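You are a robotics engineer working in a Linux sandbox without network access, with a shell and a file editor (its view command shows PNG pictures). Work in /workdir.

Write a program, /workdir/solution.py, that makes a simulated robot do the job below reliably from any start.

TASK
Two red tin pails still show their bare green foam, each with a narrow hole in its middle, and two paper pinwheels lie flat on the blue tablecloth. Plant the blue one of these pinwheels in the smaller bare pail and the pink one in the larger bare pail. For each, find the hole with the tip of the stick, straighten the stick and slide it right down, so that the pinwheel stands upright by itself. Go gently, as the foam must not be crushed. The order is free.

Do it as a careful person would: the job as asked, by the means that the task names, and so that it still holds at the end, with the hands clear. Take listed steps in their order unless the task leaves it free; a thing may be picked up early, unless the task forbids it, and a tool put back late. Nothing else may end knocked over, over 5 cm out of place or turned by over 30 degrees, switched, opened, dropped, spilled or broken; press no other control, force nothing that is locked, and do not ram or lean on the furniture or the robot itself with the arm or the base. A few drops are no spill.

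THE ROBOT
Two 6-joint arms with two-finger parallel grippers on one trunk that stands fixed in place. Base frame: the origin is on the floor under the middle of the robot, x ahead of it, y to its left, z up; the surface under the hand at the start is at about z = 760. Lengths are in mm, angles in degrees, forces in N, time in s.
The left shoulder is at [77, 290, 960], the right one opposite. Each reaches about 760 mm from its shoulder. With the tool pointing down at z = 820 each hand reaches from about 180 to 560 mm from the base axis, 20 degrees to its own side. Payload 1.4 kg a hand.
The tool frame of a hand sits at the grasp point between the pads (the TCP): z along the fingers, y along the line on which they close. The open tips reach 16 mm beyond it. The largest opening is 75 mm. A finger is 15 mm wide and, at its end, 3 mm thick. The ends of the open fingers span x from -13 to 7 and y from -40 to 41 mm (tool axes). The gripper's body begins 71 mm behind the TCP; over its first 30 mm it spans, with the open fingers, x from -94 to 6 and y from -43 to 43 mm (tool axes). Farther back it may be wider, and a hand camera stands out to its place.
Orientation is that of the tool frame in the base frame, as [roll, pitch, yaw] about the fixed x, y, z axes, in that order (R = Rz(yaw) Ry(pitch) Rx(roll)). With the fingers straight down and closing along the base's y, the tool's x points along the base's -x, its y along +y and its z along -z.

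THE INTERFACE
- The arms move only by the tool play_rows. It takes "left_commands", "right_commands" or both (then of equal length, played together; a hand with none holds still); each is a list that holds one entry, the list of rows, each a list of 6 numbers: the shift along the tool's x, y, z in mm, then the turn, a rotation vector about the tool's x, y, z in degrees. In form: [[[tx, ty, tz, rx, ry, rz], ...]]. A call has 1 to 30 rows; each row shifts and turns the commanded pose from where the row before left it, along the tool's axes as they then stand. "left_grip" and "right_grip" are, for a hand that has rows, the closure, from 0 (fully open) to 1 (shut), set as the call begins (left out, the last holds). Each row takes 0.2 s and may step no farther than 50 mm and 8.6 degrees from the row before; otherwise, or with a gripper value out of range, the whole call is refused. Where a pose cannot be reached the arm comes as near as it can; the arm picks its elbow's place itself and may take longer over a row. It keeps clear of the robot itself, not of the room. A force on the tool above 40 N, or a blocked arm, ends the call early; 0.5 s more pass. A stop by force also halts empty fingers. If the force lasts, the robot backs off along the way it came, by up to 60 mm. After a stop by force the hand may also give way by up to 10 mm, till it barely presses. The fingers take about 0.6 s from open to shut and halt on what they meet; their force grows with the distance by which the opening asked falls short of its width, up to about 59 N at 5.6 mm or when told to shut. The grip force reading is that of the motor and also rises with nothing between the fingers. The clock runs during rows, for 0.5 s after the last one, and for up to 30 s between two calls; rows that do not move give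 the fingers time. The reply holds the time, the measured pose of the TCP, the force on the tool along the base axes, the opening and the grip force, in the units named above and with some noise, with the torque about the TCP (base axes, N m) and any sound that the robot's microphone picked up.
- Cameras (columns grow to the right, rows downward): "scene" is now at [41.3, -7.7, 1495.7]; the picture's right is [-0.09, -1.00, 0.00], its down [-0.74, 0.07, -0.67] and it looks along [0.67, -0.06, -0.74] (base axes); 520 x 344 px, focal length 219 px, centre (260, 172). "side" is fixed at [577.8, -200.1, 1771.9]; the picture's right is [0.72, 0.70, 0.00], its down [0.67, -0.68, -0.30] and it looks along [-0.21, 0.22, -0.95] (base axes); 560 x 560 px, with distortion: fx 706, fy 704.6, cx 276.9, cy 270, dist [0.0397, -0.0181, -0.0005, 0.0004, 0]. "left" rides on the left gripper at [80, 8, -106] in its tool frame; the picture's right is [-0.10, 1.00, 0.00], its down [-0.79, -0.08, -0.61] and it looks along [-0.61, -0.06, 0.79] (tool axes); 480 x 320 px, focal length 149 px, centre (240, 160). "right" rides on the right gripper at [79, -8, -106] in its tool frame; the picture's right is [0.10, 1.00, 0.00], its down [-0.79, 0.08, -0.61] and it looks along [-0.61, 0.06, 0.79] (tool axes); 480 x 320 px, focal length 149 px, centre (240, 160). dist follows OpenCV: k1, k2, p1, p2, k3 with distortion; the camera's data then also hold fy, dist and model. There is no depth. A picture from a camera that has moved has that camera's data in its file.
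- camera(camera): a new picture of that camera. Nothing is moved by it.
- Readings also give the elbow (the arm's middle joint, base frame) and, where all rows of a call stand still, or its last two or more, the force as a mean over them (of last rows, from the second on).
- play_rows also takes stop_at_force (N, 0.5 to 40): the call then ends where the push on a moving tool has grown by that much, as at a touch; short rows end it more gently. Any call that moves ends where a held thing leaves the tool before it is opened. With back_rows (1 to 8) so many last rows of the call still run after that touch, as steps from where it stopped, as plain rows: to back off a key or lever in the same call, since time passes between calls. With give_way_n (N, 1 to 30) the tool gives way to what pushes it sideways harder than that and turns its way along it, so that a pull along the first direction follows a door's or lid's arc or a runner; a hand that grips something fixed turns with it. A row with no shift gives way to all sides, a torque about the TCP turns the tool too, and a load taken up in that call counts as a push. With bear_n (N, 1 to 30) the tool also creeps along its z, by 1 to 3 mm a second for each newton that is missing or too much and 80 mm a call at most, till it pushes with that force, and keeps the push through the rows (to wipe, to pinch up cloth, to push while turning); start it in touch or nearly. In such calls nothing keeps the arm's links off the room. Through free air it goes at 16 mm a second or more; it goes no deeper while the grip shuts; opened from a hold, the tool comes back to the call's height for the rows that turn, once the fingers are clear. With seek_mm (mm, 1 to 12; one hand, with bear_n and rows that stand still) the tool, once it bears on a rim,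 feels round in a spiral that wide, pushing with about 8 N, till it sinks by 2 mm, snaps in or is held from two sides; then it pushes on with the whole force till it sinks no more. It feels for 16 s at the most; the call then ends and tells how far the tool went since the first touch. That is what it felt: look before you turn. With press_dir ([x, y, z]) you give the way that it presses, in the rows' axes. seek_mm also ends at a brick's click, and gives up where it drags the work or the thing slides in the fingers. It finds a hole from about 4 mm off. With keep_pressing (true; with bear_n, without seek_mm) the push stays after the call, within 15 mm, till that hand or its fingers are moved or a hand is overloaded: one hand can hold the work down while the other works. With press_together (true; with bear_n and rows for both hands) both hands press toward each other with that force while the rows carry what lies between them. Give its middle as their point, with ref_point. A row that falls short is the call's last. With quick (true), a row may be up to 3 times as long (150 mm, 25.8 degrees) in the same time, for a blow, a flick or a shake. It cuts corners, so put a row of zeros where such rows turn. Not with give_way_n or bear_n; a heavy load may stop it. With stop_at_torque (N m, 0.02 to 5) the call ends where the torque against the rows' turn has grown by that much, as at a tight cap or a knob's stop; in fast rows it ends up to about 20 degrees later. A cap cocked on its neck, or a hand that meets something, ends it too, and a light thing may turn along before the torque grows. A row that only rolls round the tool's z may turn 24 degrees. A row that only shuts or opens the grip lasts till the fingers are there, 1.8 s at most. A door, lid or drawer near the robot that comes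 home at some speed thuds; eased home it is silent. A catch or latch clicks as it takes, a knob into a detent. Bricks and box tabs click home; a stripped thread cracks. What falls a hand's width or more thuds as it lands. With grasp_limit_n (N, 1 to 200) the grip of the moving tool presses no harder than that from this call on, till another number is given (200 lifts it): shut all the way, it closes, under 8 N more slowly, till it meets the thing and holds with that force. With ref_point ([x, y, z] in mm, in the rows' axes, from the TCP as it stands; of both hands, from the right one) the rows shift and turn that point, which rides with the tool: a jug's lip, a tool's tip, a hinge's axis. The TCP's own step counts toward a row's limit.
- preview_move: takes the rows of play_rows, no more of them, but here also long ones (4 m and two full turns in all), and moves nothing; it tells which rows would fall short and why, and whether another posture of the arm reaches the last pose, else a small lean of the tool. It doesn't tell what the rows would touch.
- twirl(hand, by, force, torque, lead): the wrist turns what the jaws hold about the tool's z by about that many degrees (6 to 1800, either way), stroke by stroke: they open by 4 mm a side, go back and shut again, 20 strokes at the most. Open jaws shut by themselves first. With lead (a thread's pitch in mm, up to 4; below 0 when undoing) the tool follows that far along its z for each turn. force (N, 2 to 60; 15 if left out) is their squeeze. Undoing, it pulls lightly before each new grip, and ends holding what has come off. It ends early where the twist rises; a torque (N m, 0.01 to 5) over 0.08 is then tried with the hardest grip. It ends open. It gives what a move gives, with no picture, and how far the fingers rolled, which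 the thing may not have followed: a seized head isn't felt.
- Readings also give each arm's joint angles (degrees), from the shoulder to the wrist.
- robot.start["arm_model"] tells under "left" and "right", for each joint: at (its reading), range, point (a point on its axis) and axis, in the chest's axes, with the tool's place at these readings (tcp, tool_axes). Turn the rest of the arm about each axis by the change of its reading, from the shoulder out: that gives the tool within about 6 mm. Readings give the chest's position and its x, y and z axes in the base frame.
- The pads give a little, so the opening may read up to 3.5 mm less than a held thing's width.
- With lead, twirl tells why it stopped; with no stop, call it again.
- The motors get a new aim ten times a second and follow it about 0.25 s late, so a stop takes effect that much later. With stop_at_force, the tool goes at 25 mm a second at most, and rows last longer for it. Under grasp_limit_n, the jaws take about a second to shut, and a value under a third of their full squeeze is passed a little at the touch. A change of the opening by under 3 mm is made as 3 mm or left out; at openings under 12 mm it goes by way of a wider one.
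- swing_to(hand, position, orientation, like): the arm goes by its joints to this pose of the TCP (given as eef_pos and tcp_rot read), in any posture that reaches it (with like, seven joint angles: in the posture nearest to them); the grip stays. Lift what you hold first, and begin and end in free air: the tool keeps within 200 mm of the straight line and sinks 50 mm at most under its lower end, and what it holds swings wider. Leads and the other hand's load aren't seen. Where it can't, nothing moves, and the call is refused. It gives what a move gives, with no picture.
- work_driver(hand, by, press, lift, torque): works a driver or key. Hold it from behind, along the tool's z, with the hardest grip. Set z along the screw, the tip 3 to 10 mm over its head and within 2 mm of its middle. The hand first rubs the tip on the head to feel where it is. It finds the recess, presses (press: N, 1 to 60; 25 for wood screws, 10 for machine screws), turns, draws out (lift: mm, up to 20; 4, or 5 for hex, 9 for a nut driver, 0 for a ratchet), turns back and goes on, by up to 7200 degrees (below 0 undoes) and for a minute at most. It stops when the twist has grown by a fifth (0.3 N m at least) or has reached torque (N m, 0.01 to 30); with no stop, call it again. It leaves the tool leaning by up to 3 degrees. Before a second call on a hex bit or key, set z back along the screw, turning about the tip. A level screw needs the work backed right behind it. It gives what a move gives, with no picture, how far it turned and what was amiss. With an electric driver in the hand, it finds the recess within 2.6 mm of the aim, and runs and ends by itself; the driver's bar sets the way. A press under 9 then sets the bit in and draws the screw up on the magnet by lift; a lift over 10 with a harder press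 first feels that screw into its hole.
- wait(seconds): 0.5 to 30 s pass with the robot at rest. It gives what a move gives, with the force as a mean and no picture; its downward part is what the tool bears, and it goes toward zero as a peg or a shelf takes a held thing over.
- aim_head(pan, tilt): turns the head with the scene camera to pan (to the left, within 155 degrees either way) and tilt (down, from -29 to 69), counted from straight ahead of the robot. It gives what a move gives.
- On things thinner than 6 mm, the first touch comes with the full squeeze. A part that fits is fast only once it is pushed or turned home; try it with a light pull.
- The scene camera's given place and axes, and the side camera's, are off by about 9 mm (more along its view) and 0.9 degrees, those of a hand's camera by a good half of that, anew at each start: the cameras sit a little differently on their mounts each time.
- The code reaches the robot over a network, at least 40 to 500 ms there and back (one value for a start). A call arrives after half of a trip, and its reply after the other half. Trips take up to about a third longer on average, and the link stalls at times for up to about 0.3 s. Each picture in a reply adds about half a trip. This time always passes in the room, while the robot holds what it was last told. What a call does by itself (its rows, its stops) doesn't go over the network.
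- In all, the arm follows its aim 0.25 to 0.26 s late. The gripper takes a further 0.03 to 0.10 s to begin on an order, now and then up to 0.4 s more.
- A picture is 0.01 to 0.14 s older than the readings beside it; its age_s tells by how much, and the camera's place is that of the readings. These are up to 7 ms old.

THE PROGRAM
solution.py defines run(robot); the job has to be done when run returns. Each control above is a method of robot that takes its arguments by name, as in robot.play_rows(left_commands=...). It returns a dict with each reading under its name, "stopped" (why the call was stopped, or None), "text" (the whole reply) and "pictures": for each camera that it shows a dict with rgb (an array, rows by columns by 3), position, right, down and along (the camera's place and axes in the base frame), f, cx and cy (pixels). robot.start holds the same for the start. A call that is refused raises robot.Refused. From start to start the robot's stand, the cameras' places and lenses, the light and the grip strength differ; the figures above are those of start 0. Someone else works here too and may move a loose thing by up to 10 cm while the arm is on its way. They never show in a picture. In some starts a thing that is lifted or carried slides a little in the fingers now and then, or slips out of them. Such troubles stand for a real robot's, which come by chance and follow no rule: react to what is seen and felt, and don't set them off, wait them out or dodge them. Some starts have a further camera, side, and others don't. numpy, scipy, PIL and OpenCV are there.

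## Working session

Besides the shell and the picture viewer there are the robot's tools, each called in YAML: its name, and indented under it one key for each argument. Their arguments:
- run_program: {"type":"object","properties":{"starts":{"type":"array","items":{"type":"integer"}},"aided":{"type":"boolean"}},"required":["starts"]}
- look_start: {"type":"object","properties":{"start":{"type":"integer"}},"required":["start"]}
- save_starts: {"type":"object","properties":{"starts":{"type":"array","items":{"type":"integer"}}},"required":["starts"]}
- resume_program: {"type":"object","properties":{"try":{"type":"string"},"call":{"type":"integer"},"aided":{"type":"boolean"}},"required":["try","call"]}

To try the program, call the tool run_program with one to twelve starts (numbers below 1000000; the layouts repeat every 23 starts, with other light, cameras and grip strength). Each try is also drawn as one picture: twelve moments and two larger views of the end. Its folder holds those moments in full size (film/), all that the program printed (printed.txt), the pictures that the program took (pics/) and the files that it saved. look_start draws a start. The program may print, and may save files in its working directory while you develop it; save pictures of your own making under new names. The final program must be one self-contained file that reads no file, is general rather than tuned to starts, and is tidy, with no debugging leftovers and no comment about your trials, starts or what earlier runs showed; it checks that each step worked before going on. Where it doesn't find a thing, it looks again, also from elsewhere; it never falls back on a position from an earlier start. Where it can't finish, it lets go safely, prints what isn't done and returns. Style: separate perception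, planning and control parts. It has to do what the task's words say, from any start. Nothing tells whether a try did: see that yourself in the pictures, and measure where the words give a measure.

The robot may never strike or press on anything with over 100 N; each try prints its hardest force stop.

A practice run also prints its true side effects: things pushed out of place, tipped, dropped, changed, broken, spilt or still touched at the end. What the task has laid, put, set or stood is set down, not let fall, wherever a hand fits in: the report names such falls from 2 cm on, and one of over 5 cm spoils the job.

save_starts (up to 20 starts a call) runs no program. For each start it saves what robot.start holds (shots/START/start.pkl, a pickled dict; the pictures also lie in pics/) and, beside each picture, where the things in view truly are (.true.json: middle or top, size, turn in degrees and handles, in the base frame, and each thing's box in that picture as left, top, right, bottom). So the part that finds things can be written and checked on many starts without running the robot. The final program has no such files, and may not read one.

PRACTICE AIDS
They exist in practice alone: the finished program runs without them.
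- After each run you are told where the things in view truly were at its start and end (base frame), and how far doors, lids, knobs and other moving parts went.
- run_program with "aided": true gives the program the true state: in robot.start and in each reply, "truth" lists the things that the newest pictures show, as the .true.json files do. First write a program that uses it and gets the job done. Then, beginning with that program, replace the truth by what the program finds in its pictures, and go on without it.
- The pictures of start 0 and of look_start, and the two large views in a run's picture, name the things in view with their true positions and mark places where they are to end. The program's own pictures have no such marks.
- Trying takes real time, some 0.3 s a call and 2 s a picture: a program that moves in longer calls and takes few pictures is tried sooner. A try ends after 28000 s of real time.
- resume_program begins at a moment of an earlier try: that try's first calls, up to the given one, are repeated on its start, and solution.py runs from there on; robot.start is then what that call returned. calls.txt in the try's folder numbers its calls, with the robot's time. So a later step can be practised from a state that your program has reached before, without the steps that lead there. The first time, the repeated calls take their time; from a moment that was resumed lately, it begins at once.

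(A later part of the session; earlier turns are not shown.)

run_program:
  starts: [3105,3106,3107,3108,3109,3110,3111,3112,3113,3114,3115,3116]

```text
start 3105: the program ran to its end; ended at 364 s after 197 calls; force stops 0; side effects: none; picture: runs/036_start3105/film.png
truly, at the start (base frame, mm): small blue pinwheel middle [382.0, -240.0, 793.0], turned 5.0 degrees; small right foam hole top [550.0, -175.0, 785.0], turned -90.0 degrees; medium pink pinwheel middle [435.0, 251.0, 797.0], turned -172.0 degrees; floral foam block middle [550.0, -175.0, 810.0], turned -90.0 degrees; small tin pail middle [550.0, -175.0, 823.0], turned -90.0 degrees; floral foam block middle [530.0, 90.0, 818.0], turned -88.0 degrees; medium tin pail middle [530.0, 90.0, 831.0], turned -90.0 degrees; right small pinwheel vanes middle [393.0, -372.0, 790.0], turned to 7.3 degrees (shut 0.0, open 360.0); right small pail handle middle [591.0, -175.0, 827.0], turned to -0.0 degrees (shut 0.0, open 266.0); left medium pail handle middle [578.0, 90.0, 828.0], turned to -0.0 degrees (shut 0.0, open 276.0); left medium pinwheel vanes middle [415.0, 392.0, 793.0], turned to 9.2 degrees (shut 0.0, open 360.0)
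truly, at the end (base frame, mm): small blue pinwheel middle [551.0, -174.0, 930.0], turned 139.0 degrees; small right foam hole top [550.0, -175.0, 785.0], turned -87.0 degrees; medium pink pinwheel middle [532.0, 91.0, 940.0], turned 45.0 degrees; right small pinwheel vanes middle [570.0, -152.0, 1059.0], turned to 10.6 degrees (shut 0.0, open 360.0); side plate middle [430.0, 740.0, 770.0], turned -90.0 degrees; side plate middle [430.0, -740.0, 770.0], turned -90.0 degrees; floral foam block middle [550.0, -175.0, 810.0], turned -87.0 degrees; small tin pail middle [550.0, -175.0, 823.0], turned -90.0 degrees
truly, parts that move: right small pinwheel vanes turns from 0 (shut) to 360 (open) degrees: 7.3 at the start, 7.1 to 10.6 on the way, 10.6 at the end; right small pail handle turns from 0 (shut) to 266 (open) degrees: -0 at the start, -0 to -0 on the way, -0 at the end; left medium pail handle turns from 0 (shut) to 276 (open) degrees: -0 at the start, -0 to -0 on the way, -0 at the end; left medium pinwheel vanes turns from 0 (shut) to 360 (open) degrees: 9.2 at the start, 9.2 to 10.5 on the way, 9.7 at the end

start 3106: the program ran to its end; ended at 379 s after 257 calls; force stops 0; side effects: none; picture: runs/036_start3106/film.png
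truly, at the start (base frame, mm): small blue pinwheel middle [482.0, -240.0, 793.0], turned 5.0 degrees; medium pink pinwheel middle [535.0, 251.0, 797.0], turned -172.0 degrees; right small pinwheel vanes middle [493.0, -372.0, 790.0], turned to 7.3 degrees (shut 0.0, open 360.0); floral foam block middle [630.0, 90.0, 818.0], turned -88.0 degrees; medium tin pail middle [630.0, 90.0, 831.0], turned -90.0 degrees
truly, at the end (base frame, mm): small blue pinwheel middle [656.0, -172.0, 930.0], turned 101.0 degrees; medium pink pinwheel middle [633.0, 88.0, 940.0], turned 93.0 degrees
truly, parts that move: right small pinwheel vanes turns from 0 (shut) to 360 (open) degrees: 7.3 at the start, 2.4 to 9 on the way, 6.3 at the end; left medium pinwheel vanes turns from 0 (shut) to 360 (open) degrees: 9.2 at the start, -3.2 to 9.2 on the way, -3 at the end; left medium pail handle turns from 0 (shut) to 276 (open) degrees: -0 at the start, -0 to -0 on the way, -0 at the end; right small pail handle turns from 0 (shut) to 266 (open) degrees: -0 at the start, -0 to -0 on the way, -0 at the end

start 3107: the program ran to its end; ended at 309 s after 237 calls; force stops 0; side effects: none; picture: runs/036_start3107/film.png
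truly, at the start (base frame, mm): small blue pinwheel middle [432.0, -240.0, 793.0], turned 5.0 degrees; medium pink pinwheel middle [485.0, 251.0, 797.0], turned -172.0 degrees; right small pinwheel vanes middle [443.0, -372.0, 790.0], turned to 7.3 degrees (shut 0.0, open 360.0); floral foam block middle [580.0, 90.0, 818.0], turned -88.0 degrees; medium tin pail middle [580.0, 90.0, 831.0], turned -90.0 degrees; left medium pinwheel vanes middle [465.0, 392.0, 793.0], turned to 9.2 degrees (shut 0.0, open 360.0); left medium pail handle middle [628.0, 90.0, 828.0], turned to -0.0 degrees (shut 0.0, open 276.0); side plate middle [480.0, -740.0, 770.0], turned -90.0 degrees
truly, at the end (base frame, mm): small blue pinwheel middle [604.0, -172.0, 930.0], turned 140.0 degrees; medium pink pinwheel middle [581.0, 90.0, 940.0], turned 59.0 degrees
truly, parts that move: right small pinwheel vanes turns from 0 (shut) to 360 (open) degrees: 7.3 at the start, 5.9 to 7.3 on the way, 6.4 at the end; left medium pinwheel vanes turns from 0 (shut) to 360 (open) degrees: 9.2 at the start, -2.8 to 9.3 on the way, -2.7 at the end; left medium pail handle turns from 0 (shut) to 276 (open) degrees: -0 at the start, -0 to -0 on the way, -0 at the end; right small pail handle turns from 0 (shut) to 266 (open) degrees: -0 at the start, -0 to -0 on the way, -0 at the end

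start 3108: the program ran to its end; ended at 671 s after 421 calls; force stops 0; side effects: none; picture: runs/036_start3108/film.png
truly, at the start (base frame, mm): small blue pinwheel middle [382.0, -240.0, 793.0], turned 5.0 degrees; small right foam hole top [550.0, -175.0, 785.0], turned -90.0 degrees; medium pink pinwheel middle [435.0, 251.0, 797.0], turned -172.0 degrees; floral foam block middle [530.0, 90.0, 818.0], turned -88.0 degrees; medium tin pail middle [530.0, 90.0, 831.0], turned -90.0 degrees; floral foam block middle [550.0, -175.0, 810.0], turned -90.0 degrees; small tin pail middle [550.0, -175.0, 823.0], turned -90.0 degrees; right small pinwheel vanes middle [393.0, -372.0, 790.0], turned to 7.3 degrees (shut 0.0, open 360.0); left medium pail handle middle [578.0, 90.0, 828.0], turned to -0.0 degrees (shut 0.0, open 276.0); right small pail handle middle [591.0, -175.0, 827.0], turned to -0.0 degrees (shut 0.0, open 266.0); left medium pinwheel vanes middle [415.0, 393.0, 793.0], turned to 9.2 degrees (shut 0.0, open 360.0)
truly, at the end (base frame, mm): small blue pinwheel middle [553.0, -173.0, 930.0], turned 129.0 degrees; medium pink pinwheel middle [533.0, 91.0, 940.0], turned 47.0 degrees; right small pinwheel vanes middle [575.0, -155.0, 1059.0], turned to 18.5 degrees (shut 0.0, open 360.0); side plate middle [430.0, 740.0, 770.0], turned -90.0 degrees; small tin pail middle [550.0, -175.0, 823.0], turned -90.0 degrees; floral foam block middle [551.0, -174.0, 810.0], turned -92.0 degrees; side plate middle [430.0, -740.0, 770.0], turned -90.0 degrees
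truly, parts that move: right small pinwheel vanes turns from 0 (shut) to 360 (open) degrees: 7.3 at the start, 4.2 to 18.5 on the way, 18.5 at the end; left medium pail handle turns from 0 (shut) to 276 (open) degrees: -0 at the start, -0 to -0 on the way, -0 at the end; right small pail handle turns from 0 (shut) to 266 (open) degrees: -0 at the start, -0 to -0 on the way, -0 at the end; left medium pinwheel vanes turns from 0 (shut) to 360 (open) degrees: 9.2 at the start, 6.9 to 9.2 on the way, 7.1 at the end

start 3109: the program ran to its end; ended at 368 s after 213 calls; force stops 0; side effects: none; picture: runs/036_start3109/film.png
truly, at the start (base frame, mm): small blue pinwheel middle [482.0, -240.0, 793.0], turned 5.0 degrees; medium pink pinwheel middle [535.0, 251.0, 797.0], turned -172.0 degrees; right small pinwheel vanes middle [493.0, -372.0, 790.0], turned to 7.3 degrees (shut 0.0, open 360.0); floral foam block middle [630.0, 90.0, 818.0], turned -88.0 degrees; medium tin pail middle [630.0, 90.0, 831.0], turned -90.0 degrees; left medium pinwheel vanes middle [515.0, 392.0, 793.0], turned to 9.2 degrees (shut 0.0, open 360.0); left medium pail handle middle [678.0, 90.0, 828.0], turned to -0.0 degrees (shut 0.0, open 276.0)
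truly, at the end (base frame, mm): small blue pinwheel middle [649.0, -176.0, 930.0], turned 86.0 degrees; medium pink pinwheel middle [630.0, 87.0, 940.0], turned 83.0 degrees
truly, parts that move: right small pinwheel vanes turns from 0 (shut) to 360 (open) degrees: 7.3 at the start, 7.3 to 15.4 on the way, 15.3 at the end; left medium pinwheel vanes turns from 0 (shut) to 360 (open) degrees: 9.2 at the start, 7 to 9.2 on the way, 7.2 at the end; left medium pail handle turns from 0 (shut) to 276 (open) degrees: -0 at the start, -0 to -0 on the way, -0 at the end; right small pail handle turns from 0 (shut) to 266 (open) degrees: -0 at the start, -0 to -0 on the way, -0 at the end

start 3110: the program ran to its end; ended at 558 s after 366 calls; force stops 0; side effects: none; picture: runs/036_start3110/film.png
truly, at the start (base frame, mm): small blue pinwheel middle [432.0, -240.0, 793.0], turned 5.0 degrees; medium pink pinwheel middle [485.0, 251.0, 797.0], turned -172.0 degrees; right small pinwheel vanes middle [443.0, -372.0, 790.0], turned to 7.3 degrees (shut 0.0, open 360.0); floral foam block middle [580.0, 90.0, 818.0], turned -88.0 degrees; medium tin pail middle [580.0, 90.0, 831.0], turned -90.0 degrees; left medium pail handle middle [628.0, 90.0, 828.0], turned to -0.0 degrees (shut 0.0, open 276.0); side plate middle [480.0, -740.0, 770.0], turned -90.0 degrees; left medium pinwheel vanes middle [465.0, 392.0, 793.0], turned to 9.2 degrees (shut 0.0, open 360.0)
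truly, at the end (base frame, mm): small blue pinwheel middle [601.0, -172.0, 930.0], turned 134.0 degrees; small right foam hole top [600.0, -173.0, 785.0], turned -91.0 degrees; medium pink pinwheel middle [584.0, 88.0, 940.0], turned 66.0 degrees; side plate middle [480.0, -740.0, 770.0], turned -90.0 degrees
truly, parts that move: right small pinwheel vanes turns from 0 (shut) to 360 (open) degrees: 7.3 at the start, 7.3 to 18 on the way, 15.9 at the end; left medium pail handle turns from 0 (shut) to 276 (open) degrees: -0 at the start, -0 to -0 on the way, -0 at the end; left medium pinwheel vanes turns from 0 (shut) to 360 (open) degrees: 9.2 at the start, 6.3 to 11.5 on the way, 8.1 at the end; right small pail handle turns from 0 (shut) to 266 (open) degrees: -0 at the start, -0 to -0 on the way, -0 at the end

start 3111: the program ran to its end; ended at 309 s after 187 calls; force stops 0; side effects: none; picture: runs/036_start3111/film.png
truly, at the start (base frame, mm): small blue pinwheel middle [382.0, -240.0, 793.0], turned 5.0 degrees; medium pink pinwheel middle [435.0, 251.0, 797.0], turned -172.0 degrees; medium left foam hole top [530.0, 90.0, 785.0], turned -88.0 degrees; floral foam block middle [530.0, 90.0, 818.0], turned -88.0 degrees; medium tin pail middle [530.0, 90.0, 831.0], turned -90.0 degrees; floral foam block middle [550.0, -175.0, 810.0], turned -90.0 degrees; small tin pail middle [550.0, -175.0, 823.0], turned -90.0 degrees; right small pinwheel vanes middle [393.0, -372.0, 790.0], turned to 7.3 degrees (shut 0.0, open 360.0); left medium pail handle middle [578.0, 90.0, 828.0], turned to -0.0 degrees (shut 0.0, open 276.0); right small pail handle middle [591.0, -175.0, 827.0], turned to -0.0 degrees (shut 0.0, open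 266.0); left medium pinwheel vanes middle [415.0, 392.0, 793.0], turned to 9.2 degrees (shut 0.0, open 360.0)
truly, at the end (base frame, mm): small blue pinwheel middle [551.0, -174.0, 930.0], turned 146.0 degrees; medium pink pinwheel middle [531.0, 90.0, 940.0], turned 50.0 degrees; medium left foam hole top [530.0, 91.0, 785.0], turned -87.0 degrees; side plate middle [430.0, -740.0, 770.0], turned -90.0 degrees; right small pinwheel vanes middle [567.0, -152.0, 1059.0], turned to 10.9 degrees (shut 0.0, open 360.0); side plate middle [430.0, 740.0, 770.0], turned -90.0 degrees; floral foam block middle [549.0, -175.0, 810.0], turned -88.0 degrees; small tin pail middle [550.0, -175.0, 823.0], turned -90.0 degrees
truly, parts that move: right small pinwheel vanes turns from 0 (shut) to 360 (open) degrees: 7.3 at the start, 7.3 to 10.9 on the way, 10.9 at the end; left medium pail handle turns from 0 (shut) to 276 (open) degrees: -0 at the start, -0 to -0 on the way, -0 at the end; right small pail handle turns from 0 (shut) to 266 (open) degrees: -0 at the start, -0 to -0 on the way, -0 at the end; left medium pinwheel vanes turns from 0 (shut) to 360 (open) degrees: 9.2 at the start, 7 to 9.2 on the way, 7.2 at the end

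start 3112: the program ran to its end; ended at 392 s after 260 calls; force stops 0; side effects: none; picture: runs/036_start3112/film.png
truly, at the start (base frame, mm): small blue pinwheel middle [482.0, -240.0, 793.0], turned 5.0 degrees; medium pink pinwheel middle [535.0, 251.0, 797.0], turned -172.0 degrees; right small pinwheel vanes middle [493.0, -372.0, 790.0], turned to 7.3 degrees (shut 0.0, open 360.0); floral foam block middle [630.0, 90.0, 818.0], turned -88.0 degrees; medium tin pail middle [630.0, 90.0, 831.0], turned -90.0 degrees
truly, at the end (base frame, mm): small blue pinwheel middle [652.0, -175.0, 930.0], turned 117.0 degrees; medium pink pinwheel middle [629.0, 90.0, 940.0], turned 87.0 degrees
truly, parts that move: right small pinwheel vanes turns from 0 (shut) to 360 (open) degrees: 7.3 at the start, 5.3 to 15.1 on the way, 15 at the end; left medium pinwheel vanes turns from 0 (shut) to 360 (open) degrees: 9.2 at the start, 5.3 to 9.3 on the way, 5.6 at the end; left medium pail handle turns from 0 (shut) to 276 (open) degrees: -0 at the start, -0 to -0 on the way, -0 at the end; right small pail handle turns from 0 (shut) to 266 (open) degrees: -0 at the start, -0 to -0 on the way, -0 at the end

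start 3113: the program ran to its end; ended at 460 s after 397 calls; force stops 0; side effects: none; picture: runs/036_start3113/film.png
truly, at the start (base frame, mm): small blue pinwheel middle [432.0, -240.0, 793.0], turned 5.0 degrees; medium pink pinwheel middle [485.0, 251.0, 797.0], turned -172.0 degrees; right small pinwheel vanes middle [443.0, -372.0, 790.0], turned to 7.3 degrees (shut 0.0, open 360.0); floral foam block middle [580.0, 90.0, 818.0], turned -88.0 degrees; medium tin pail middle [580.0, 90.0, 831.0], turned -90.0 degrees; left medium pail handle middle [628.0, 90.0, 828.0], turned to -0.0 degrees (shut 0.0, open 276.0); side plate middle [480.0, -740.0, 770.0], turned -90.0 degrees; left medium pinwheel vanes middle [465.0, 393.0, 793.0], turned to 9.2 degrees (shut 0.0, open 360.0)
truly, at the end (base frame, mm): small blue pinwheel middle [597.0, -171.0, 930.0], turned 149.0 degrees; medium pink pinwheel middle [585.0, 87.0, 940.0], turned 57.0 degrees
truly, parts that move: right small pinwheel vanes turns from 0 (shut) to 360 (open) degrees: 7.3 at the start, 6.6 to 10.3 on the way, 10.3 at the end; left medium pail handle turns from 0 (shut) to 276 (open) degrees: -0 at the start, -0 to -0 on the way, -0 at the end; left medium pinwheel vanes turns from 0 (shut) to 360 (open) degrees: 9.2 at the start, 3.4 to 9.2 on the way, 3.5 at the end; right small pail handle turns from 0 (shut) to 266 (open) degrees: -0 at the start, -0 to -0 on the way, -0 at the end

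start 3114: the program ran to its end; ended at 2151 s after 1051 calls; force stops 0; side effects: none; picture: runs/036_start3114/film.png
truly, at the start (base frame, mm): small blue pinwheel middle [382.0, -240.0, 793.0], turned 5.0 degrees; small right foam hole top [550.0, -175.0, 785.0], turned -90.0 degrees; medium pink pinwheel middle [435.0, 251.0, 797.0], turned -172.0 degrees; floral foam block middle [550.0, -175.0, 810.0], turned -90.0 degrees; small tin pail middle [550.0, -175.0, 823.0], turned -90.0 degrees; floral foam block middle [530.0, 90.0, 818.0], turned -88.0 degrees; medium tin pail middle [530.0, 90.0, 831.0], turned -90.0 degrees; right small pinwheel vanes middle [393.0, -372.0, 790.0], turned to 7.3 degrees (shut 0.0, open 360.0); right small pail handle middle [591.0, -175.0, 827.0], turned to -0.0 degrees (shut 0.0, open 266.0); left medium pail handle middle [578.0, 90.0, 828.0], turned to -0.0 degrees (shut 0.0, open 276.0); left medium pinwheel vanes middle [415.0, 392.0, 793.0], turned to 9.2 degrees (shut 0.0, open 360.0)
truly, at the end (base frame, mm): small blue pinwheel middle [445.0, -278.0, 793.0], turned 0.0 degrees; small right foam hole top [550.0, -175.0, 785.0], turned -90.0 degrees; medium pink pinwheel middle [532.0, 91.0, 940.0], turned 48.0 degrees; right small pinwheel vanes middle [445.0, -410.0, 790.0], turned to 14.9 degrees (shut 0.0, open 360.0); side plate middle [430.0, 740.0, 770.0], turned -90.0 degrees; side plate middle [430.0, -740.0, 770.0], turned -90.0 degrees; floral foam block middle [550.0, -175.0, 810.0], turned -90.0 degrees; small tin pail middle [550.0, -175.0, 823.0], turned -90.0 degrees
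truly, parts that move: right small pinwheel vanes turns from 0 (shut) to 360 (open) degrees: 7.3 at the start, 7.3 to 29.7 on the way, 14.9 at the end; right small pail handle turns from 0 (shut) to 266 (open) degrees: -0 at the start, -0 to -0 on the way, -0 at the end; left medium pail handle turns from 0 (shut) to 276 (open) degrees: -0 at the start, -0 to -0 on the way, -0 at the end; left medium pinwheel vanes turns from 0 (shut) to 360 (open) degrees: 9.2 at the start, 6.2 to 9.2 on the way, 6.2 at the end
Not done: the blue pinwheel isn't seen to stand in the smaller pail.
The last trouble was that the stick is out of sight.

start 3115: the program ran to its end; ended at 321 s after 233 calls; force stops 0; side effects: none; picture: runs/036_start3115/film.png
truly, at the start (base frame, mm): small blue pinwheel middle [482.0, -240.0, 793.0], turned 5.0 degrees; medium pink pinwheel middle [535.0, 251.0, 797.0], turned -172.0 degrees; right small pinwheel vanes middle [493.0, -372.0, 790.0], turned to 7.3 degrees (shut 0.0, open 360.0); floral foam block middle [650.0, -175.0, 810.0], turned -90.0 degrees; small tin pail middle [650.0, -175.0, 823.0], turned -90.0 degrees; floral foam block middle [630.0, 90.0, 818.0], turned -88.0 degrees; medium tin pail middle [630.0, 90.0, 831.0], turned -90.0 degrees; right small pail handle middle [691.0, -175.0, 827.0], turned to -0.0 degrees (shut 0.0, open 266.0); left medium pinwheel vanes middle [515.0, 392.0, 793.0], turned to 9.2 degrees (shut 0.0, open 360.0)
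truly, at the end (base frame, mm): small blue pinwheel middle [657.0, -176.0, 930.0], turned 128.0 degrees; medium pink pinwheel middle [630.0, 90.0, 940.0], turned 91.0 degrees
truly, parts that move: right small pinwheel vanes turns from 0 (shut) to 360 (open) degrees: 7.3 at the start, 3.3 to 9.5 on the way, 8.1 at the end; right small pail handle turns from 0 (shut) to 266 (open) degrees: -0 at the start, -0 to -0 on the way, -0 at the end; left medium pinwheel vanes turns from 0 (shut) to 360 (open) degrees: 9.2 at the start, 6.3 to 9.8 on the way, 6.5 at the end; left medium pail handle turns from 0 (shut) to 276 (open) degrees: -0 at the start, -0 to -0 on the way, -0 at the end

start 3116: the program ran to its end; ended at 277 s after 194 calls; force stops 0; side effects: none; picture: runs/036_start3116/film.png
truly, at the start (base frame, mm): small blue pinwheel middle [432.0, -240.0, 793.0], turned 5.0 degrees; medium pink pinwheel middle [485.0, 251.0, 797.0], turned -172.0 degrees; right small pinwheel vanes middle [443.0, -372.0, 790.0], turned to 7.3 degrees (shut 0.0, open 360.0); floral foam block middle [580.0, 90.0, 818.0], turned -88.0 degrees; medium tin pail middle [580.0, 90.0, 831.0], turned -90.0 degrees; left medium pail handle middle [628.0, 90.0, 828.0], turned to -0.0 degrees (shut 0.0, open 276.0); left medium pinwheel vanes middle [465.0, 392.0, 793.0], turned to 9.2 degrees (shut 0.0, open 360.0); side plate middle [480.0, -740.0, 770.0], turned -90.0 degrees
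truly, at the end (base frame, mm): small blue pinwheel middle [600.0, -174.0, 930.0], turned 141.0 degrees; medium pink pinwheel middle [581.0, 90.0, 940.0], turned 45.0 degrees
truly, parts that move: right small pinwheel vanes turns from 0 (shut) to 360 (open) degrees: 7.3 at the start, 6.2 to 12.3 on the way, 12.3 at the end; left medium pail handle turns from 0 (shut) to 276 (open) degrees: -0 at the start, -0 to -0 on the way, -0 at the end; left medium pinwheel vanes turns from 0 (shut) to 360 (open) degrees: 9.2 at the start, 8.4 to 9.3 on the way, 8.5 at the end; right small pail handle turns from 0 (shut) to 266 (open) degrees: -0 at the start, -0 to -0 on the way, -0 at the end
```

```bash
cd /workdir; ls; ls runs | tail -15; ls runs/036_start3114 | head; cat runs/036_start3114/printed.txt; ls runs/036_start3114/pics | wc -l; wc -l src/*
```

```text
build.sh
dev
final_a.py
pics
runs
shots
solution.py
src
src_027
start0
034_start5011
034_start9
035_start9
036_start3105
036_start3106
036_start3107
036_start3108
036_start3109
036_start3110
036_start3111
036_start3112
036_start3113
036_start3114
036_start3115
036_start3116
calls.txt
film
film.png
pics
printed.txt
solution.py
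Not done: the blue pinwheel isn't seen to stand in the smaller pail.
The last trouble was that the stick is out of sight.
378
  160 src/p0_common.py
  497 src/p1_perception.py
   75 src/p2a_chain.py
  374 src/p2b_planning.py
  159 src/p3a_arm.py
  323 src/p3b_job.py
 1588 total
```

```bash
cd /workdir; cat src/p0_common.py src/p1_perception.py
```

```text
"""Plant two paper pinwheels in the foam of two tin pails.

For each pinwheel: find it with the head camera, pick it up by the stick, carry it upright to its
pail, steer the tip into the hole while the cameras of both hands watch, slide it down and let go.
The arms' readings are only roughly true, so all fine work is measured against the foam itself.

Parts: shared geometry, perception, planning, control.  Lengths are in mm, angles in radians.
"""
from dataclasses import dataclass
from itertools import product

import cv2
import numpy as np
from scipy import ndimage
from scipy.optimize import least_squares
from scipy.spatial.distance import cdist
from scipy.spatial.transform import Rotation

# ======================================================================================
# Shared geometry and the sizes of the things
# ======================================================================================

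UP = np.array([0.0, 0.0, 1.0])
DEG = np.pi / 180
TABLE = 760.0           # height of the tablecloth
WORK_RADIUS = 950.0     # about the base, beyond which nothing is looked for
STICK_RADIUS = 4.0
HOLE_RADIUS = 4.5
HUB_INSET = 15.0        # from the stick's top end to the hub
VANE_OFFSET = 26.0      # from the stick's axis to the middle of the vanes
LYING_SLOPE = 10.2 * DEG  # of the stick of a pinwheel that lies on its vanes


@dataclass(frozen=True)
class PailKind:
    name: str
    foam_radius: float
    foam_height: float
    rim_radius: float
    rim_height: float
    foot_radius: float
    hole_depth: float


@dataclass(frozen=True)
class PinwheelKind:
    name: str
    length: float
    vane_radius: float
    grip_at: float      # how far from its tip the stick is taken
    pail: PailKind


SMALL = PailKind("smaller pail", 66.0, 95.0, 81.0, 126.0, 58.0, 70.0)
LARGE = PailKind("larger pail", 89.5, 112.0, 107.0, 143.0, 76.0, 87.0)
PINK = PinwheelKind("pink pinwheel", 310.0, 130.0, 114.0, LARGE)
BLUE = PinwheelKind("blue pinwheel", 290.0, 115.0, 110.0, SMALL)


@dataclass
class Stick:
    """A pinwheel's pose: its tip, the way from the tip to the hub, and the way the vanes face."""
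    kind: PinwheelKind
    tip: np.ndarray
    axis: np.ndarray
    facing: np.ndarray

    def at(self, along):
        return self.tip + np.multiply.outer(along, self.axis)

    @property
    def grip(self):
        return self.at(self.kind.grip_at)

    def nearest(self, point):
        return self.at((point - self.tip) @ self.axis)

    def moved(self, shift, turn=np.eye(3)):
        return Stick(self.kind, turn @ self.tip + shift, turn @ self.axis, turn @ self.facing)

    def turned(self, rotvec, about):
        turn = rotation(rotvec)
        return self.moved(about - turn @ about, turn)


@dataclass
class Pose:
    p: np.ndarray
    R: np.ndarray

    def shifted(self, by):
        return Pose(self.p + by, self.R)

    def turned(self, rotvec, about):
        turn = rotation(rotvec)
        return Pose(about + turn @ (self.p - about), turn @ self.R)

    def carry(self, stick):
        """A stick given in this pose's axes, in the outer ones."""
        return stick.moved(self.p, self.R)

    def inverse(self):
        return Pose(-self.p @ self.R, self.R.T)

    def error_to(self, other):
        return np.r_[other.p - self.p, rotvec_of(other.R @ self.R.T)]

    def plus(self, twist):
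        return Pose(self.p + twist[:3], rotation(twist[3:]) @ self.R)


def norm(v):
    return np.linalg.norm(v, axis=-1)


def dot(a, b):
    return np.sum(a * b, axis=-1)


def unit(v):
    v = np.asarray(v, float)
    return v / np.maximum(norm(v), 1e-12)[..., None]


def across(v, axis):
    """The part of v at right angles to a unit axis."""
    return v - dot(v, axis)[..., None] * axis


def heading(azimuth):
    return np.stack([np.cos(azimuth), np.sin(azimuth), np.zeros_like(azimuth)], axis=-1)


def rotation(rotvec):
    return Rotation.from_rotvec(rotvec).as_matrix()


def rotvec_of(R):
    return Rotation.from_matrix(R).as_rotvec()


def apply(R, v):
    return np.einsum("...ij,...j->...i", R, v)


def frame(z, x):
    """Axes with the given z, and x as near to the given one as can be."""
    z = unit(z)
    x = unit(across(np.asarray(x, float), z))
    return np.stack([x, np.cross(z, x), z], axis=-1)


def angle_about(axis, a, b):
    return np.arctan2(dot(axis, np.cross(a, b)), dot(a, b) - dot(a, axis) * dot(b, axis))


def angle_between(a, b):
    return np.arccos(np.clip(dot(unit(a), unit(b)), -1, 1))


# ======================================================================================
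# Perception
# ======================================================================================

class View:
    """One picture with its camera's place and axes (columns: right, down, along)."""

    def __init__(self, rgb, p, R, focal, centre):
        self.rgb, self.p, self.R, self.focal, self.centre = rgb, p, R, focal, centre
        self.size = np.array(rgb.shape[1::-1])

    @classmethod
    def of(cls, picture):
        return cls(np.asarray(picture["rgb"], np.float32), np.array(picture["position"], float),
                   frame(picture["along"], picture["right"]), float(picture["f"]),
                   np.array([picture["cx"], picture["cy"]]) - 0.5)

    def placed(self, p, R):
        return View(self.rgb, p, R, self.focal, self.centre)

    def depth(self, points):
        return (points - self.p) @ self.R[:, 2]

    def project(self, points):
        local = (points - self.p) @ self.R
        return self.centre + self.focal * local[..., :2] / np.maximum(local[..., 2:], 1.0)

    def rays(self, pixels):
        flat = (np.asarray(pixels, float) - self.centre) / self.focal
        return np.concatenate([flat, np.ones_like(flat[..., :1])], axis=-1) @ self.R.T

    def on_level(self, pixels, height):
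        rays = self.rays(pixels)
        return self.p + rays * (height - self.p[2]) / np.minimum(rays[..., 2:], -0.02)

    def shows(self, pixels, margin=0.0):
        return np.all((pixels >= margin) & (pixels <= self.size - 1 - margin), axis=-1)

    def beyond_circle(self, pixels, centre, radius):
        """By how many pixels each pixel lies outside the picture of a level circle."""
        steps = np.array([[0, 0], [0.1, 0], [0, 0.1]])[:, None]
        reach = norm(self.on_level(pixels + steps, centre[2]) - centre)
        return 0.1 * (reach[0] - radius) / (np.hypot(*(reach[1:] - reach[0])) + 1e-9)


def blur(image, sigma):
    return cv2.GaussianBlur(image, (0, 0), sigma)


def sample(image, pixels, order=1):
    if image.ndim == 3:
        return np.stack([sample(image[..., c], pixels, order) for c in range(3)], axis=-1)
    return ndimage.map_coordinates(image, [pixels[..., 1], pixels[..., 0]], order=order,
                                   mode="nearest")


def peak(values, positions):
    """Where each row of values is greatest, to a fraction of the step between positions."""
    i = np.clip(values.argmax(axis=1), 1, values.shape[1] - 2)
    a, b, c = (values[np.arange(len(values)), i + k] for k in (-1, 0, 1))
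    shift = np.clip(0.5 * (a - c) / np.minimum(a - 2 * b + c, -1e-9), -1, 1)
    return positions[i] + shift * (positions[1] - positions[0])


def is_red(rgb):
    return (rgb[..., 0] > 1.4 * rgb[..., 1] + 1) & (rgb[..., 0] > 1.4 * rgb[..., 2])


def is_cloth(rgb):
    return (rgb[..., 2] > 2.2 * rgb[..., 0]) & (rgb[..., 2] > 1.15 * rgb[..., 1])


# ---------------------------------------------------------------------------- pails

@dataclass
class Foam:
    """A foam's mouth as one view shows it; the view is turned so that the foam lies level."""
    view: View
    mouth: np.ndarray
    misfit: float

    def local_view(self):
        """The view, placed relative to the mouth."""
        return self.view.placed(self.view.p - self.mouth, self.view.R)


def foam_outlines(view):
    """For each green patch, the points of its edge where it borders on the red of a pail."""
    smooth = blur(view.rgb, 1.0)
    red, green, blue = np.moveaxis(smooth, 2, 0)
    mask = green - np.maximum(red, blue) > 0.1 * green + 1.5
    labels, _ = ndimage.label(ndimage.binary_opening(mask, iterations=2))
    contrast = blur(view.rgb[..., 1] - 0.3 * view.rgb[..., 0], 0.6)
    steps = np.arange(-3, 3.6, 0.25)
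    outlines = []
    for label in np.flatnonzero(np.bincount(labels.ravel()) > 120):
        if label == 0:
            continue
        patch = ndimage.binary_fill_holes(labels == label).astype(np.uint8)
        contours, _ = cv2.findContours(patch, cv2.RETR_EXTERNAL, cv2.CHAIN_APPROX_NONE)
        edge = max(contours, key=len)[:, 0].astype(float)
        soft = blur(patch.astype(np.float32), 2.5)
        out = -unit(np.stack([sample(slope, edge) for slope in np.gradient(soft)[::-1]], axis=1))
        keep = view.shows(edge, 3) & is_red(sample(smooth, edge + 3.5 * out))
        if keep.sum() < 25:
            continue
        edge, out = edge[keep], out[keep]
        profile = sample(contrast, edge[:, None] + steps[:, None] * out[:, None], order=3)
        outlines.append(edge + peak(-np.gradient(profile, axis=1), steps)[:, None] * out)
    return outlines


def fit_foam(view, kind, outline, hole=None, lean_doubt=5 * DEG, height_doubt=20.0):
    """Fit the foam's round top, part hidden by the pail's rim, to its outline and its hole."""
    height = TABLE + kind.foam_height
    weight = np.sqrt(min(1.0, 40 / len(outline))) / 0.25

    def unpack(x):
        return view.placed(view.p, rotation([x[3], x[4], 0]) @ view.R), x[:3]

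    def outline_misfit(x):
        level, mouth = unpack(x)
        rim = mouth + [x[5], x[6], kind.rim_height - kind.foam_height - 2]
        return np.maximum(level.beyond_circle(outline, mouth, kind.foam_radius),
                          level.beyond_circle(outline, rim, kind.rim_radius - 4))

    def misfit(x):
        level, mouth = unpack(x)
        edge = outline_misfit(x)
        parts = [weight * edge / (1 + (edge / 0.7) ** 2) ** 0.25,
                 [(x[2] - height) / height_doubt], x[3:5] / lean_doubt, x[5:] / 3]
        if hole is not None:
            parts.append((level.project(mouth) - hole) / 0.1)
        return np.concatenate(parts)

    middle = view.on_level(outline.mean(axis=0), height)
    toward = unit(across(view.p - middle, UP))
    fits = [least_squares(misfit, np.r_[middle + shift * kind.foam_radius * toward, np.zeros(4)],
                          x_scale=[1, 1, 1, 0.01, 0.01, 1, 1], max_nfev=40) for shift in (0, 0.7)]
    best = min(fits, key=lambda fit: fit.cost).x
    return Foam(*unpack(best), np.percentile(np.abs(outline_misfit(best)), 75))


def hole_in(foam):
    """The middle of the dark spot in the foam, if enough of it is in sight."""
    view = foam.view
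    expected = view.project(foam.mouth)
    scale = view.focal / view.depth(foam.mouth)
    reach = int(1.6 * HOLE_RADIUS * scale + 3)
    search = reach + int(8 * scale)
    grid = np.moveaxis(np.mgrid[-search:search + 1, -search:search + 1], 0, -1)[..., ::-1]
    pixels = grid + np.round(expected)
    inside = view.shows(pixels)
    if inside.mean() < 0.3:
        return None
    rgb = sample(view.rgb, pixels)
    soft = blur(rgb, 0.8)
    level = np.median(soft[inside], axis=0)
    pale = soft[..., 0] + soft[..., 2] > 1.35 * (level[0] + level[2]) + 6
    valid = inside & ~ndimage.binary_dilation(pale, iterations=2)
    dark = np.where(valid, blur(rgb[..., 1], max(0.8, 1.5 * scale)), np.inf)
    darkest = pixels[np.unravel_index(dark.argmin(), dark.shape)]
    near = valid & (norm(pixels - darkest) <= reach)
    if near.sum() < 20:
        return None
    points, green = pixels[near], rgb[near][:, 1] / max(level[1], 1.0)

    def cover(x, where):
        centre = view.on_level(x[:2], foam.mouth[2])
        return 0.5 - 0.5 * np.tanh(view.beyond_circle(where, centre, HOLE_RADIUS) / x[2])

    def misfit(x):
        return (x[4] + (points - darkest) @ x[5:]) * (1 - x[3] * cover(x, points)) - green

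    fit = least_squares(misfit, np.r_[darkest + 0.05, 1.2, 0.8, 1, 0, 0], max_nfev=30,
                        bounds=([-np.inf] * 2 + [0.5, 0] + [-np.inf] * 3,
                                [np.inf] * 2 + [2.5, 1.2] + [np.inf] * 3)).x
    whole = cover(fit, pixels.reshape(-1, 2)).sum()
    if fit[3] < 0.45 or cover(fit, points).sum() < 0.55 * whole:
        return None
    return fit[:2]


def survey_pails(view):
    """The mouth of each bare pail in a picture from afar."""
    found = {}
    for outline, kind in product(foam_outlines(view), (SMALL, LARGE)):
        if view.rays(outline.mean(axis=0))[2] > -0.3:
            continue
        foam = fit_foam(view, kind, outline, lean_doubt=0.1 * DEG, height_doubt=1.0)
        off_level = abs(foam.mouth[2] - TABLE - kind.foam_height)
        if foam.misfit < 1.2 and off_level < 12 and len(outline) > 50:
            if kind not in found or foam.misfit < found[kind].misfit:
                found[kind] = foam
    return {kind: foam.mouth for kind, foam in found.items()}


def locate_foam(view, kind, expected, within=140.0):
    """The foam of the pail near an expected place, seen from close by."""
    def distance(outline):
        return angle_between(view.rays(outline.mean(axis=0)), expected - view.p)

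    for outline in sorted(foam_outlines(view), key=distance)[:2]:
        if view.rays(outline.mean(axis=0))[2] > -0.1:
            continue
        foam = fit_foam(view, kind, outline)
        hole = hole_in(foam)
        if hole is not None:
            exact = fit_foam(view, kind, outline, hole)
            if exact.misfit < foam.misfit + 0.3:
                foam = exact
        if foam.misfit < 1.0 and norm(foam.mouth - expected) < within:
            return foam
    return None


# ---------------------------------------------------------------------------- sticks

@dataclass
class Trace:
    """A stick in a picture: two pixels on its axis, the first at its visible lower end."""
    ends: np.ndarray
    tip_seen: bool
    cover: float        # share of the expected length that stands out clearly

    def plane(self, view):
        return unit(np.cross(*view.rays(self.ends)))


def plainness(rgb):
    """From 0 to 1, how well each pixel could be the white of a stick, lit or shaded."""
    rgb = blur(rgb, 0.4)
    low, high, mean = rgb.min(axis=2), rgb.max(axis=2) + 1, rgb.mean(axis=2)
    neutral = 2 - 12 * np.abs(rgb[..., 1] - mean) / (mean + 5)
    pale = (low / high - 0.25) / 0.15
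    light = np.percentile(low, 90)
    lit = (low - 0.05 * light) / 8
    thin = 6 * cv2.morphologyEx(low, cv2.MORPH_TOPHAT, np.ones((5, 5))) / light - 0.5
    return np.clip(np.maximum(np.minimum(np.minimum(neutral, pale), lit), thin), 0, 1)


def telling(step, tint):
    """A step in colour with its change of brightness played down, as shade makes one too."""
    return 0.05 * step + 0.95 * across(step, tint)


class Strip:
    """The band of a picture in which a stick is expected, by rows along it and offsets across."""

    def __init__(self, view, pixels, depths, on_cloth):
        self.on_cloth = on_cloth        # if so, a stick is paler than what lies on both its sides
        self.view, self.origin, self.way = view, pixels[0], unit(pixels[-1] - pixels[0])
        self.side = np.array([-self.way[1], self.way[0]])
        self.marks = norm(pixels - self.origin)
        self.rows = np.arange(0, self.marks[-1])
        self.share = self.rows / self.rows[-1] - 0.5
        self.scale = np.interp(self.rows, self.marks, view.focal / depths)
        slant = (self.origin - view.centre) @ self.side / view.focal
        self.half = STICK_RADIUS * self.scale * np.hypot(1, slant)
        self.white = blur(view.rgb.min(axis=2), 0.5)
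        self.plain = plainness(view.rgb)

    def pixels(self, rows, offsets):
        return self.origin + rows[..., None] * self.way + offsets[..., None] * self.side

    def read(self, image, offsets):
        return sample(image, self.pixels(self.rows, offsets))

    def votes(self, offsets):
        """How much, from 0 to 1, each row looks like a stick at these offsets."""
        if self.on_cloth:
            beside = [self.read(self.white, offsets + sign * (self.half + 2)) for sign in (-1, 1)]
            white = self.read(self.white, offsets)
            paler = np.clip((white - np.maximum(*beside)) / (0.4 * white + 5), 0, 1)
            return paler * self.read(self.plain, offsets)
        votes = 0.0
        for sign in (-1, 1):
            inside, outside = (offsets + sign * np.maximum(self.half + k, 0) for k in (-1.5, 1.5))
            inner = self.read(self.view.rgb, inside)
            step = self.read(self.view.rgb, outside) - inner
            contrast = np.sqrt(dot(telling(step, unit(inner)), step)) / (0.06 * norm(inner) + 12)
            votes = votes + np.minimum(contrast, 1) * self.read(self.plain, inside) / 2
        return votes * self.read(self.plain, offsets)

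    def best_line(self, doubt):
        """Offsets of the straight line that gathers the most votes."""
        reach = doubt * self.scale.max() + 2
        offsets = np.arange(-reach, reach, 0.5)
        votes = self.votes(offsets[:, None] + 0 * self.rows) ** 2
        best, line = -1.0, None
        steepest = min(0.35 * self.rows[-1], 2 * reach)
        for slope in np.arange(-1, 1.001, 1 / len(self.rows)) * steepest:
            moved = np.arange(len(offsets))[:, None] + np.round(2 * slope * self.share).astype(int)
            score = np.take_along_axis(votes, np.clip(moved, 0, len(offsets) - 1), 0).sum(axis=1)
            if score.max() > best:
                best, line = score.max(), offsets[score.argmax()] + slope * self.share
        return line

    def centred(self, line, used):
        """Move a line till both edges of the stick are equally far from it."""
        def colour(offsets):
            return sum(self.read(self.view.rgb, offsets + k) for k in (-0.5, 0.5))[..., used, :] / 2

        signs = np.array([[-1.0], [1.0]])
        terms = np.stack(np.broadcast_arrays(1.0, self.share[used], signs), axis=-1).reshape(-1, 3)
        tint, widen = unit(colour(line) + 1e-3), 0.0
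        for _ in range(10):
            edge = line + signs * (self.half + widen)
            inner = colour(edge - signs * np.minimum(self.half, 2.2))
            step = ndimage.uniform_filter1d(colour(edge + 2.7 * signs) - inner, 3, axis=1)
            contrast = dot(telling(step, tint), step) + 1
            outside = np.clip(dot(telling(step, tint), colour(edge) - inner) / contrast, -0.2, 1.2)
            shift = (2.4 * signs * (0.5 - outside)).ravel()
            weight = np.minimum(contrast.ravel(), 600) / 600 / (1 + (shift / 0.6) ** 2)
            fit = np.linalg.solve(terms.T * weight @ terms + np.diag([0.1, 0.02, 2.0]),
                                  terms.T * weight @ shift - [0, 0, 2.0 * widen])
            line, widen = line + fit[0] + fit[1] * self.share, widen + fit[2]
        return line

    def end_near(self, line, row):
        """The row, to a fraction, at which the pale line begins."""
        rows = row + np.arange(-4, 3.1, 0.25)
        offsets = np.polyval(np.polyfit(self.rows, line, 1), rows)[:, None]
        pixels = self.pixels(rows[:, None], offsets + np.array([-0.3, 0, 0.3]) * self.half[row])
        return peak(np.gradient(sample(self.white, pixels, 3).mean(axis=1))[None], rows)[0]


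def trace_stick(view, stick, length, doubt, on_cloth=False):
    """Find the lowest part of a stick within some mm of where it is expected."""
    stations = np.arange(-doubt - 12, length, 1.0)
    points = stick.at(stations)
    pixels, depths = view.project(points), view.depth(points)
    keep = (depths > 30) & view.shows(pixels, 0.5)
    if keep.sum() < 25 or norm(pixels[keep][-1] - pixels[keep][0]) < 15:
        return None
    strip = Strip(view, pixels[keep], depths[keep], on_cloth)
    line = strip.best_line(doubt)
    votes = strip.votes(line)
    first = int(np.cumsum((votes - 0.3)[::-1])[::-1].argmax())
    good = (votes > 0.4) & (strip.rows > first + strip.half)
    if good.sum() < 10:
        return None
    line = strip.centred(line, good)
    rows = np.array([strip.end_near(line, first), strip.rows[good][-1]])
    ends = strip.pixels(rows, np.polyval(np.polyfit(strip.rows, line, 1), rows))
    expected = np.sum(np.interp(strip.rows, strip.marks, stations[keep]) > 0)
    return Trace(ends, bool(first >= 2 and view.shows(ends[0], 2.5)), good.sum() / max(expected, 1))


def stick_at_rest(view, kind, ends, slope=LYING_SLOPE):
    """The stick with its tip on the cloth and a given slope that a line in a picture shows."""
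    tip = view.on_level(ends[0], TABLE + STICK_RADIUS)
    far = view.on_level(ends[1], tip[2])
    for _ in range(6):
        far = view.on_level(ends[1], tip[2] + np.tan(slope) * norm((far - tip)[:2]))
    axis = unit(far - tip)
    return Stick(kind, tip, axis, unit(across(-UP, axis)))


def lying_stick(view, expected, doubt, longer=0.0):
    """A lying stick seen from close by, or None; it may be some mm longer than expected."""
    trace = trace_stick(view, expected.moved(-longer * expected.axis), 150 + longer, doubt,
                        on_cloth=True)
    if trace is None or not trace.tip_seen or trace.cover < 0.25:
        return None
    end, far = trace.ends
    way = unit(far - end)
    behind_pail = is_red(sample(view.rgb, end - np.outer([3, 5], way))).any()
    if behind_pail and (end - view.project(expected.at(12.0))) @ way > 0:
        end = end + way * ((view.project(expected.tip) - end) @ way)
    return stick_at_rest(view, expected.kind, [end, far])


def likeness(view, smooth, stick, white):
    """How well a picture bears out a pinwheel: paper of its colour round the hub, cloth beyond."""
    sideways = np.cross(stick.axis, stick.facing)
    angles = np.r_[-140:141:20] * DEG
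    ring = np.outer(np.cos(angles), stick.axis) + np.outer(np.sin(angles), sideways)
    hub = stick.at(stick.kind.length - HUB_INSET) + 0.6 * VANE_OFFSET * stick.facing
    pixels = view.project(hub + np.concatenate([24 * ring, 42 * ring]))
    red, green, blue = (sample(smooth, pixels) / white).T
    if stick.kind is PINK:
        paper = (red > 1.1 * green) & (red > 1.05 * blue) & (red < 2.4 * green)
    else:
        paper = (blue > 1.03 * red) & (blue < 2.4 * red) & (green > red)
    paper = np.mean(paper & (green > 0.15) & view.shows(pixels))
    beyond = sample(smooth, view.project(hub + 1.15 * stick.kind.vane_radius * ring))
    return paper + 0.4 * np.mean(is_cloth(beyond) | is_red(beyond))


def survey_pinwheels(view):
    """Each loose pinwheel in a picture from afar: a thin white line on the cloth, with vanes."""
    white = view.rgb.min(axis=2)
    width = 2 * int(10 * view.focal / (view.p[2] - TABLE)) + 1
    ground = cv2.morphologyEx(white, cv2.MORPH_OPEN, np.ones((max(width, 5),) * 2))
    thin = (white - ground > 0.5 * white) & (white - ground > 0.25 * np.percentile(white, 90))
    smooth = blur(view.rgb, 0.8)
    lines = cv2.HoughLinesP(thin.astype(np.uint8), 1, DEG, 12, minLineLength=14, maxLineGap=2)
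    found = {}
    for line in [] if lines is None else lines.reshape(-1, 2, 2).astype(float):
        way = unit(line[1] - line[0])
        on_line = line[0] + np.outer(np.linspace(0, 1, 12), line[1] - line[0])
        beside = sample(smooth, on_line + np.outer([-width, width], [-way[1], way[0]])[:, None])
        too_far = norm(view.on_level(line, TABLE)[:, :2]).max() > WORK_RADIUS
        if too_far or np.mean(is_cloth(beside) | is_red(beside)) < 0.5:
            continue
        tint = unit(np.median(sample(view.rgb, on_line), axis=0)) * 400
        for ends in (line, line[::-1]):
            trace = Trace(ends, False, 0.0)
            for _ in range(2):
                if trace:
                    rough = stick_at_rest(view, PINK, trace.ends)
                    trace = trace_stick(view, rough.moved(-60 * rough.axis), 220, 10, on_cloth=True)
            for kind in (PINK, BLUE) if trace else ():
                stick = stick_at_rest(view, kind, trace.ends)
                score = 0.3 * trace.cover + max(
                    likeness(view, smooth, stick.moved(-hidden * stick.axis), tint) - 0.003 * hidden
                    for hidden in (0, 20, 40))
                if score > max(0.9, found.get(kind, (0,))[0]):
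                    found[kind] = (score, stick)
    return {kind: stick for kind, (_, stick) in found.items()}


def stick_in_hand(view, expected):
    """The held stick, in the tool's axes, from a view placed in those; None if it isn't seen.

    One view shows how far the stick has slid along itself.  That it has pivoted under the weight
    of its vanes shows only once the tip has swung out of the picture.
    """
    trace = trace_stick(view, expected, norm(expected.tip) - 25, doubt=20)
    if trace is None or trace.cover < 0.2:
        return None
    grip = expected.nearest(np.zeros(3))
    if not trace.tip_seen:
        sagged = [expected.turned([0, pivot, 0], grip) for pivot in np.r_[0:45] * DEG]
        first = np.argmin([view.shows(view.project(stick.tip)) for stick in sagged[:-6]])
        return sagged[first + 6] if first else expected
    ends = view.p + np.outer(np.arange(90, 240, 0.5), unit(view.rays(trace.ends[0])))
    best = np.argmin(angle_between(grip - ends, expected.axis))
    axis = unit(grip - ends[best])
    tip = ends[best] + 0.6 * STICK_RADIUS * axis
    return Stick(expected.kind, tip, axis, unit(across(expected.facing, axis)))


def stands_in_hole(view, kind, axis=UP):
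    """Whether a view, placed relative to a mouth, shows a stick that rises out of it."""
    trace = trace_stick(view, Stick(kind, np.zeros(3), axis, heading(0.0)), length=70, doubt=12)
    if trace is None or trace.cover < 0.5:
        return False
    plane = trace.plane(view)
    return abs(plane @ view.p) < 8 and abs(plane @ axis) < np.sin(6 * DEG)


def crossing(views, traces, expected):
    """The stick in which the planes seen by two views cross."""
    normals = [trace.plane(view) for view, trace in zip(views, traces)]
    axis = unit(np.cross(*normals))
    axis *= np.sign(axis @ expected.axis)
    point = np.linalg.solve(np.array(normals + [axis]),
                            [normals[0] @ views[0].p, normals[1] @ views[1].p, 0.0])
    tip = point + axis * ((expected.tip - point) @ axis)
    for view, trace in zip(views, traces):
        if trace.tip_seen:
            ray = unit(view.rays(trace.ends[0]))
            level = across(ray, axis)
            end = view.p + ray * ((point - view.p) @ level) / (level @ level)
            overhang = STICK_RADIUS * abs(ray @ axis) / norm(level)
            tip = point + axis * ((end - point) @ axis + overhang)
            break
    return Stick(expected.kind, tip, axis, unit(across(expected.facing, axis)))


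def held_stick(views, tool, load):
    """The stick in a tool's fingers as two views show it, or None; it may have pivoted there."""
    def fit(guess, doubt):
        length = min(80, (tool.p - guess.tip) @ guess.axis - 15)
        traces = [trace_stick(view, guess, length, doubt) for view in views]
        if None in traces or not any(trace.tip_seen for trace in traces):
            return 0.0, guess
        stick = crossing(views, traces, guess)
        if norm(stick.nearest(tool.p) - tool.p) > 28 or not 60 < norm(stick.tip - tool.p) < 170:
            return 0.0, guess
        return min(trace.cover for trace in traces), stick

    expected, best = tool.carry(load), (0.45, None)
    for pivot in np.array([0, 12, 24, 36, -12, 48]) * DEG:
        guess = expected.turned(pivot * tool.R[:, 1], expected.nearest(tool.p))
        cover, stick = fit(guess, doubt=22)
        if norm(stick.tip - guess.tip) > 8:
            cover, stick = fit(stick, doubt=10)
        if cover > 0.8:
            return stick
        if cover > best[0]:
            best = (cover, stick)
    return best[1]
```

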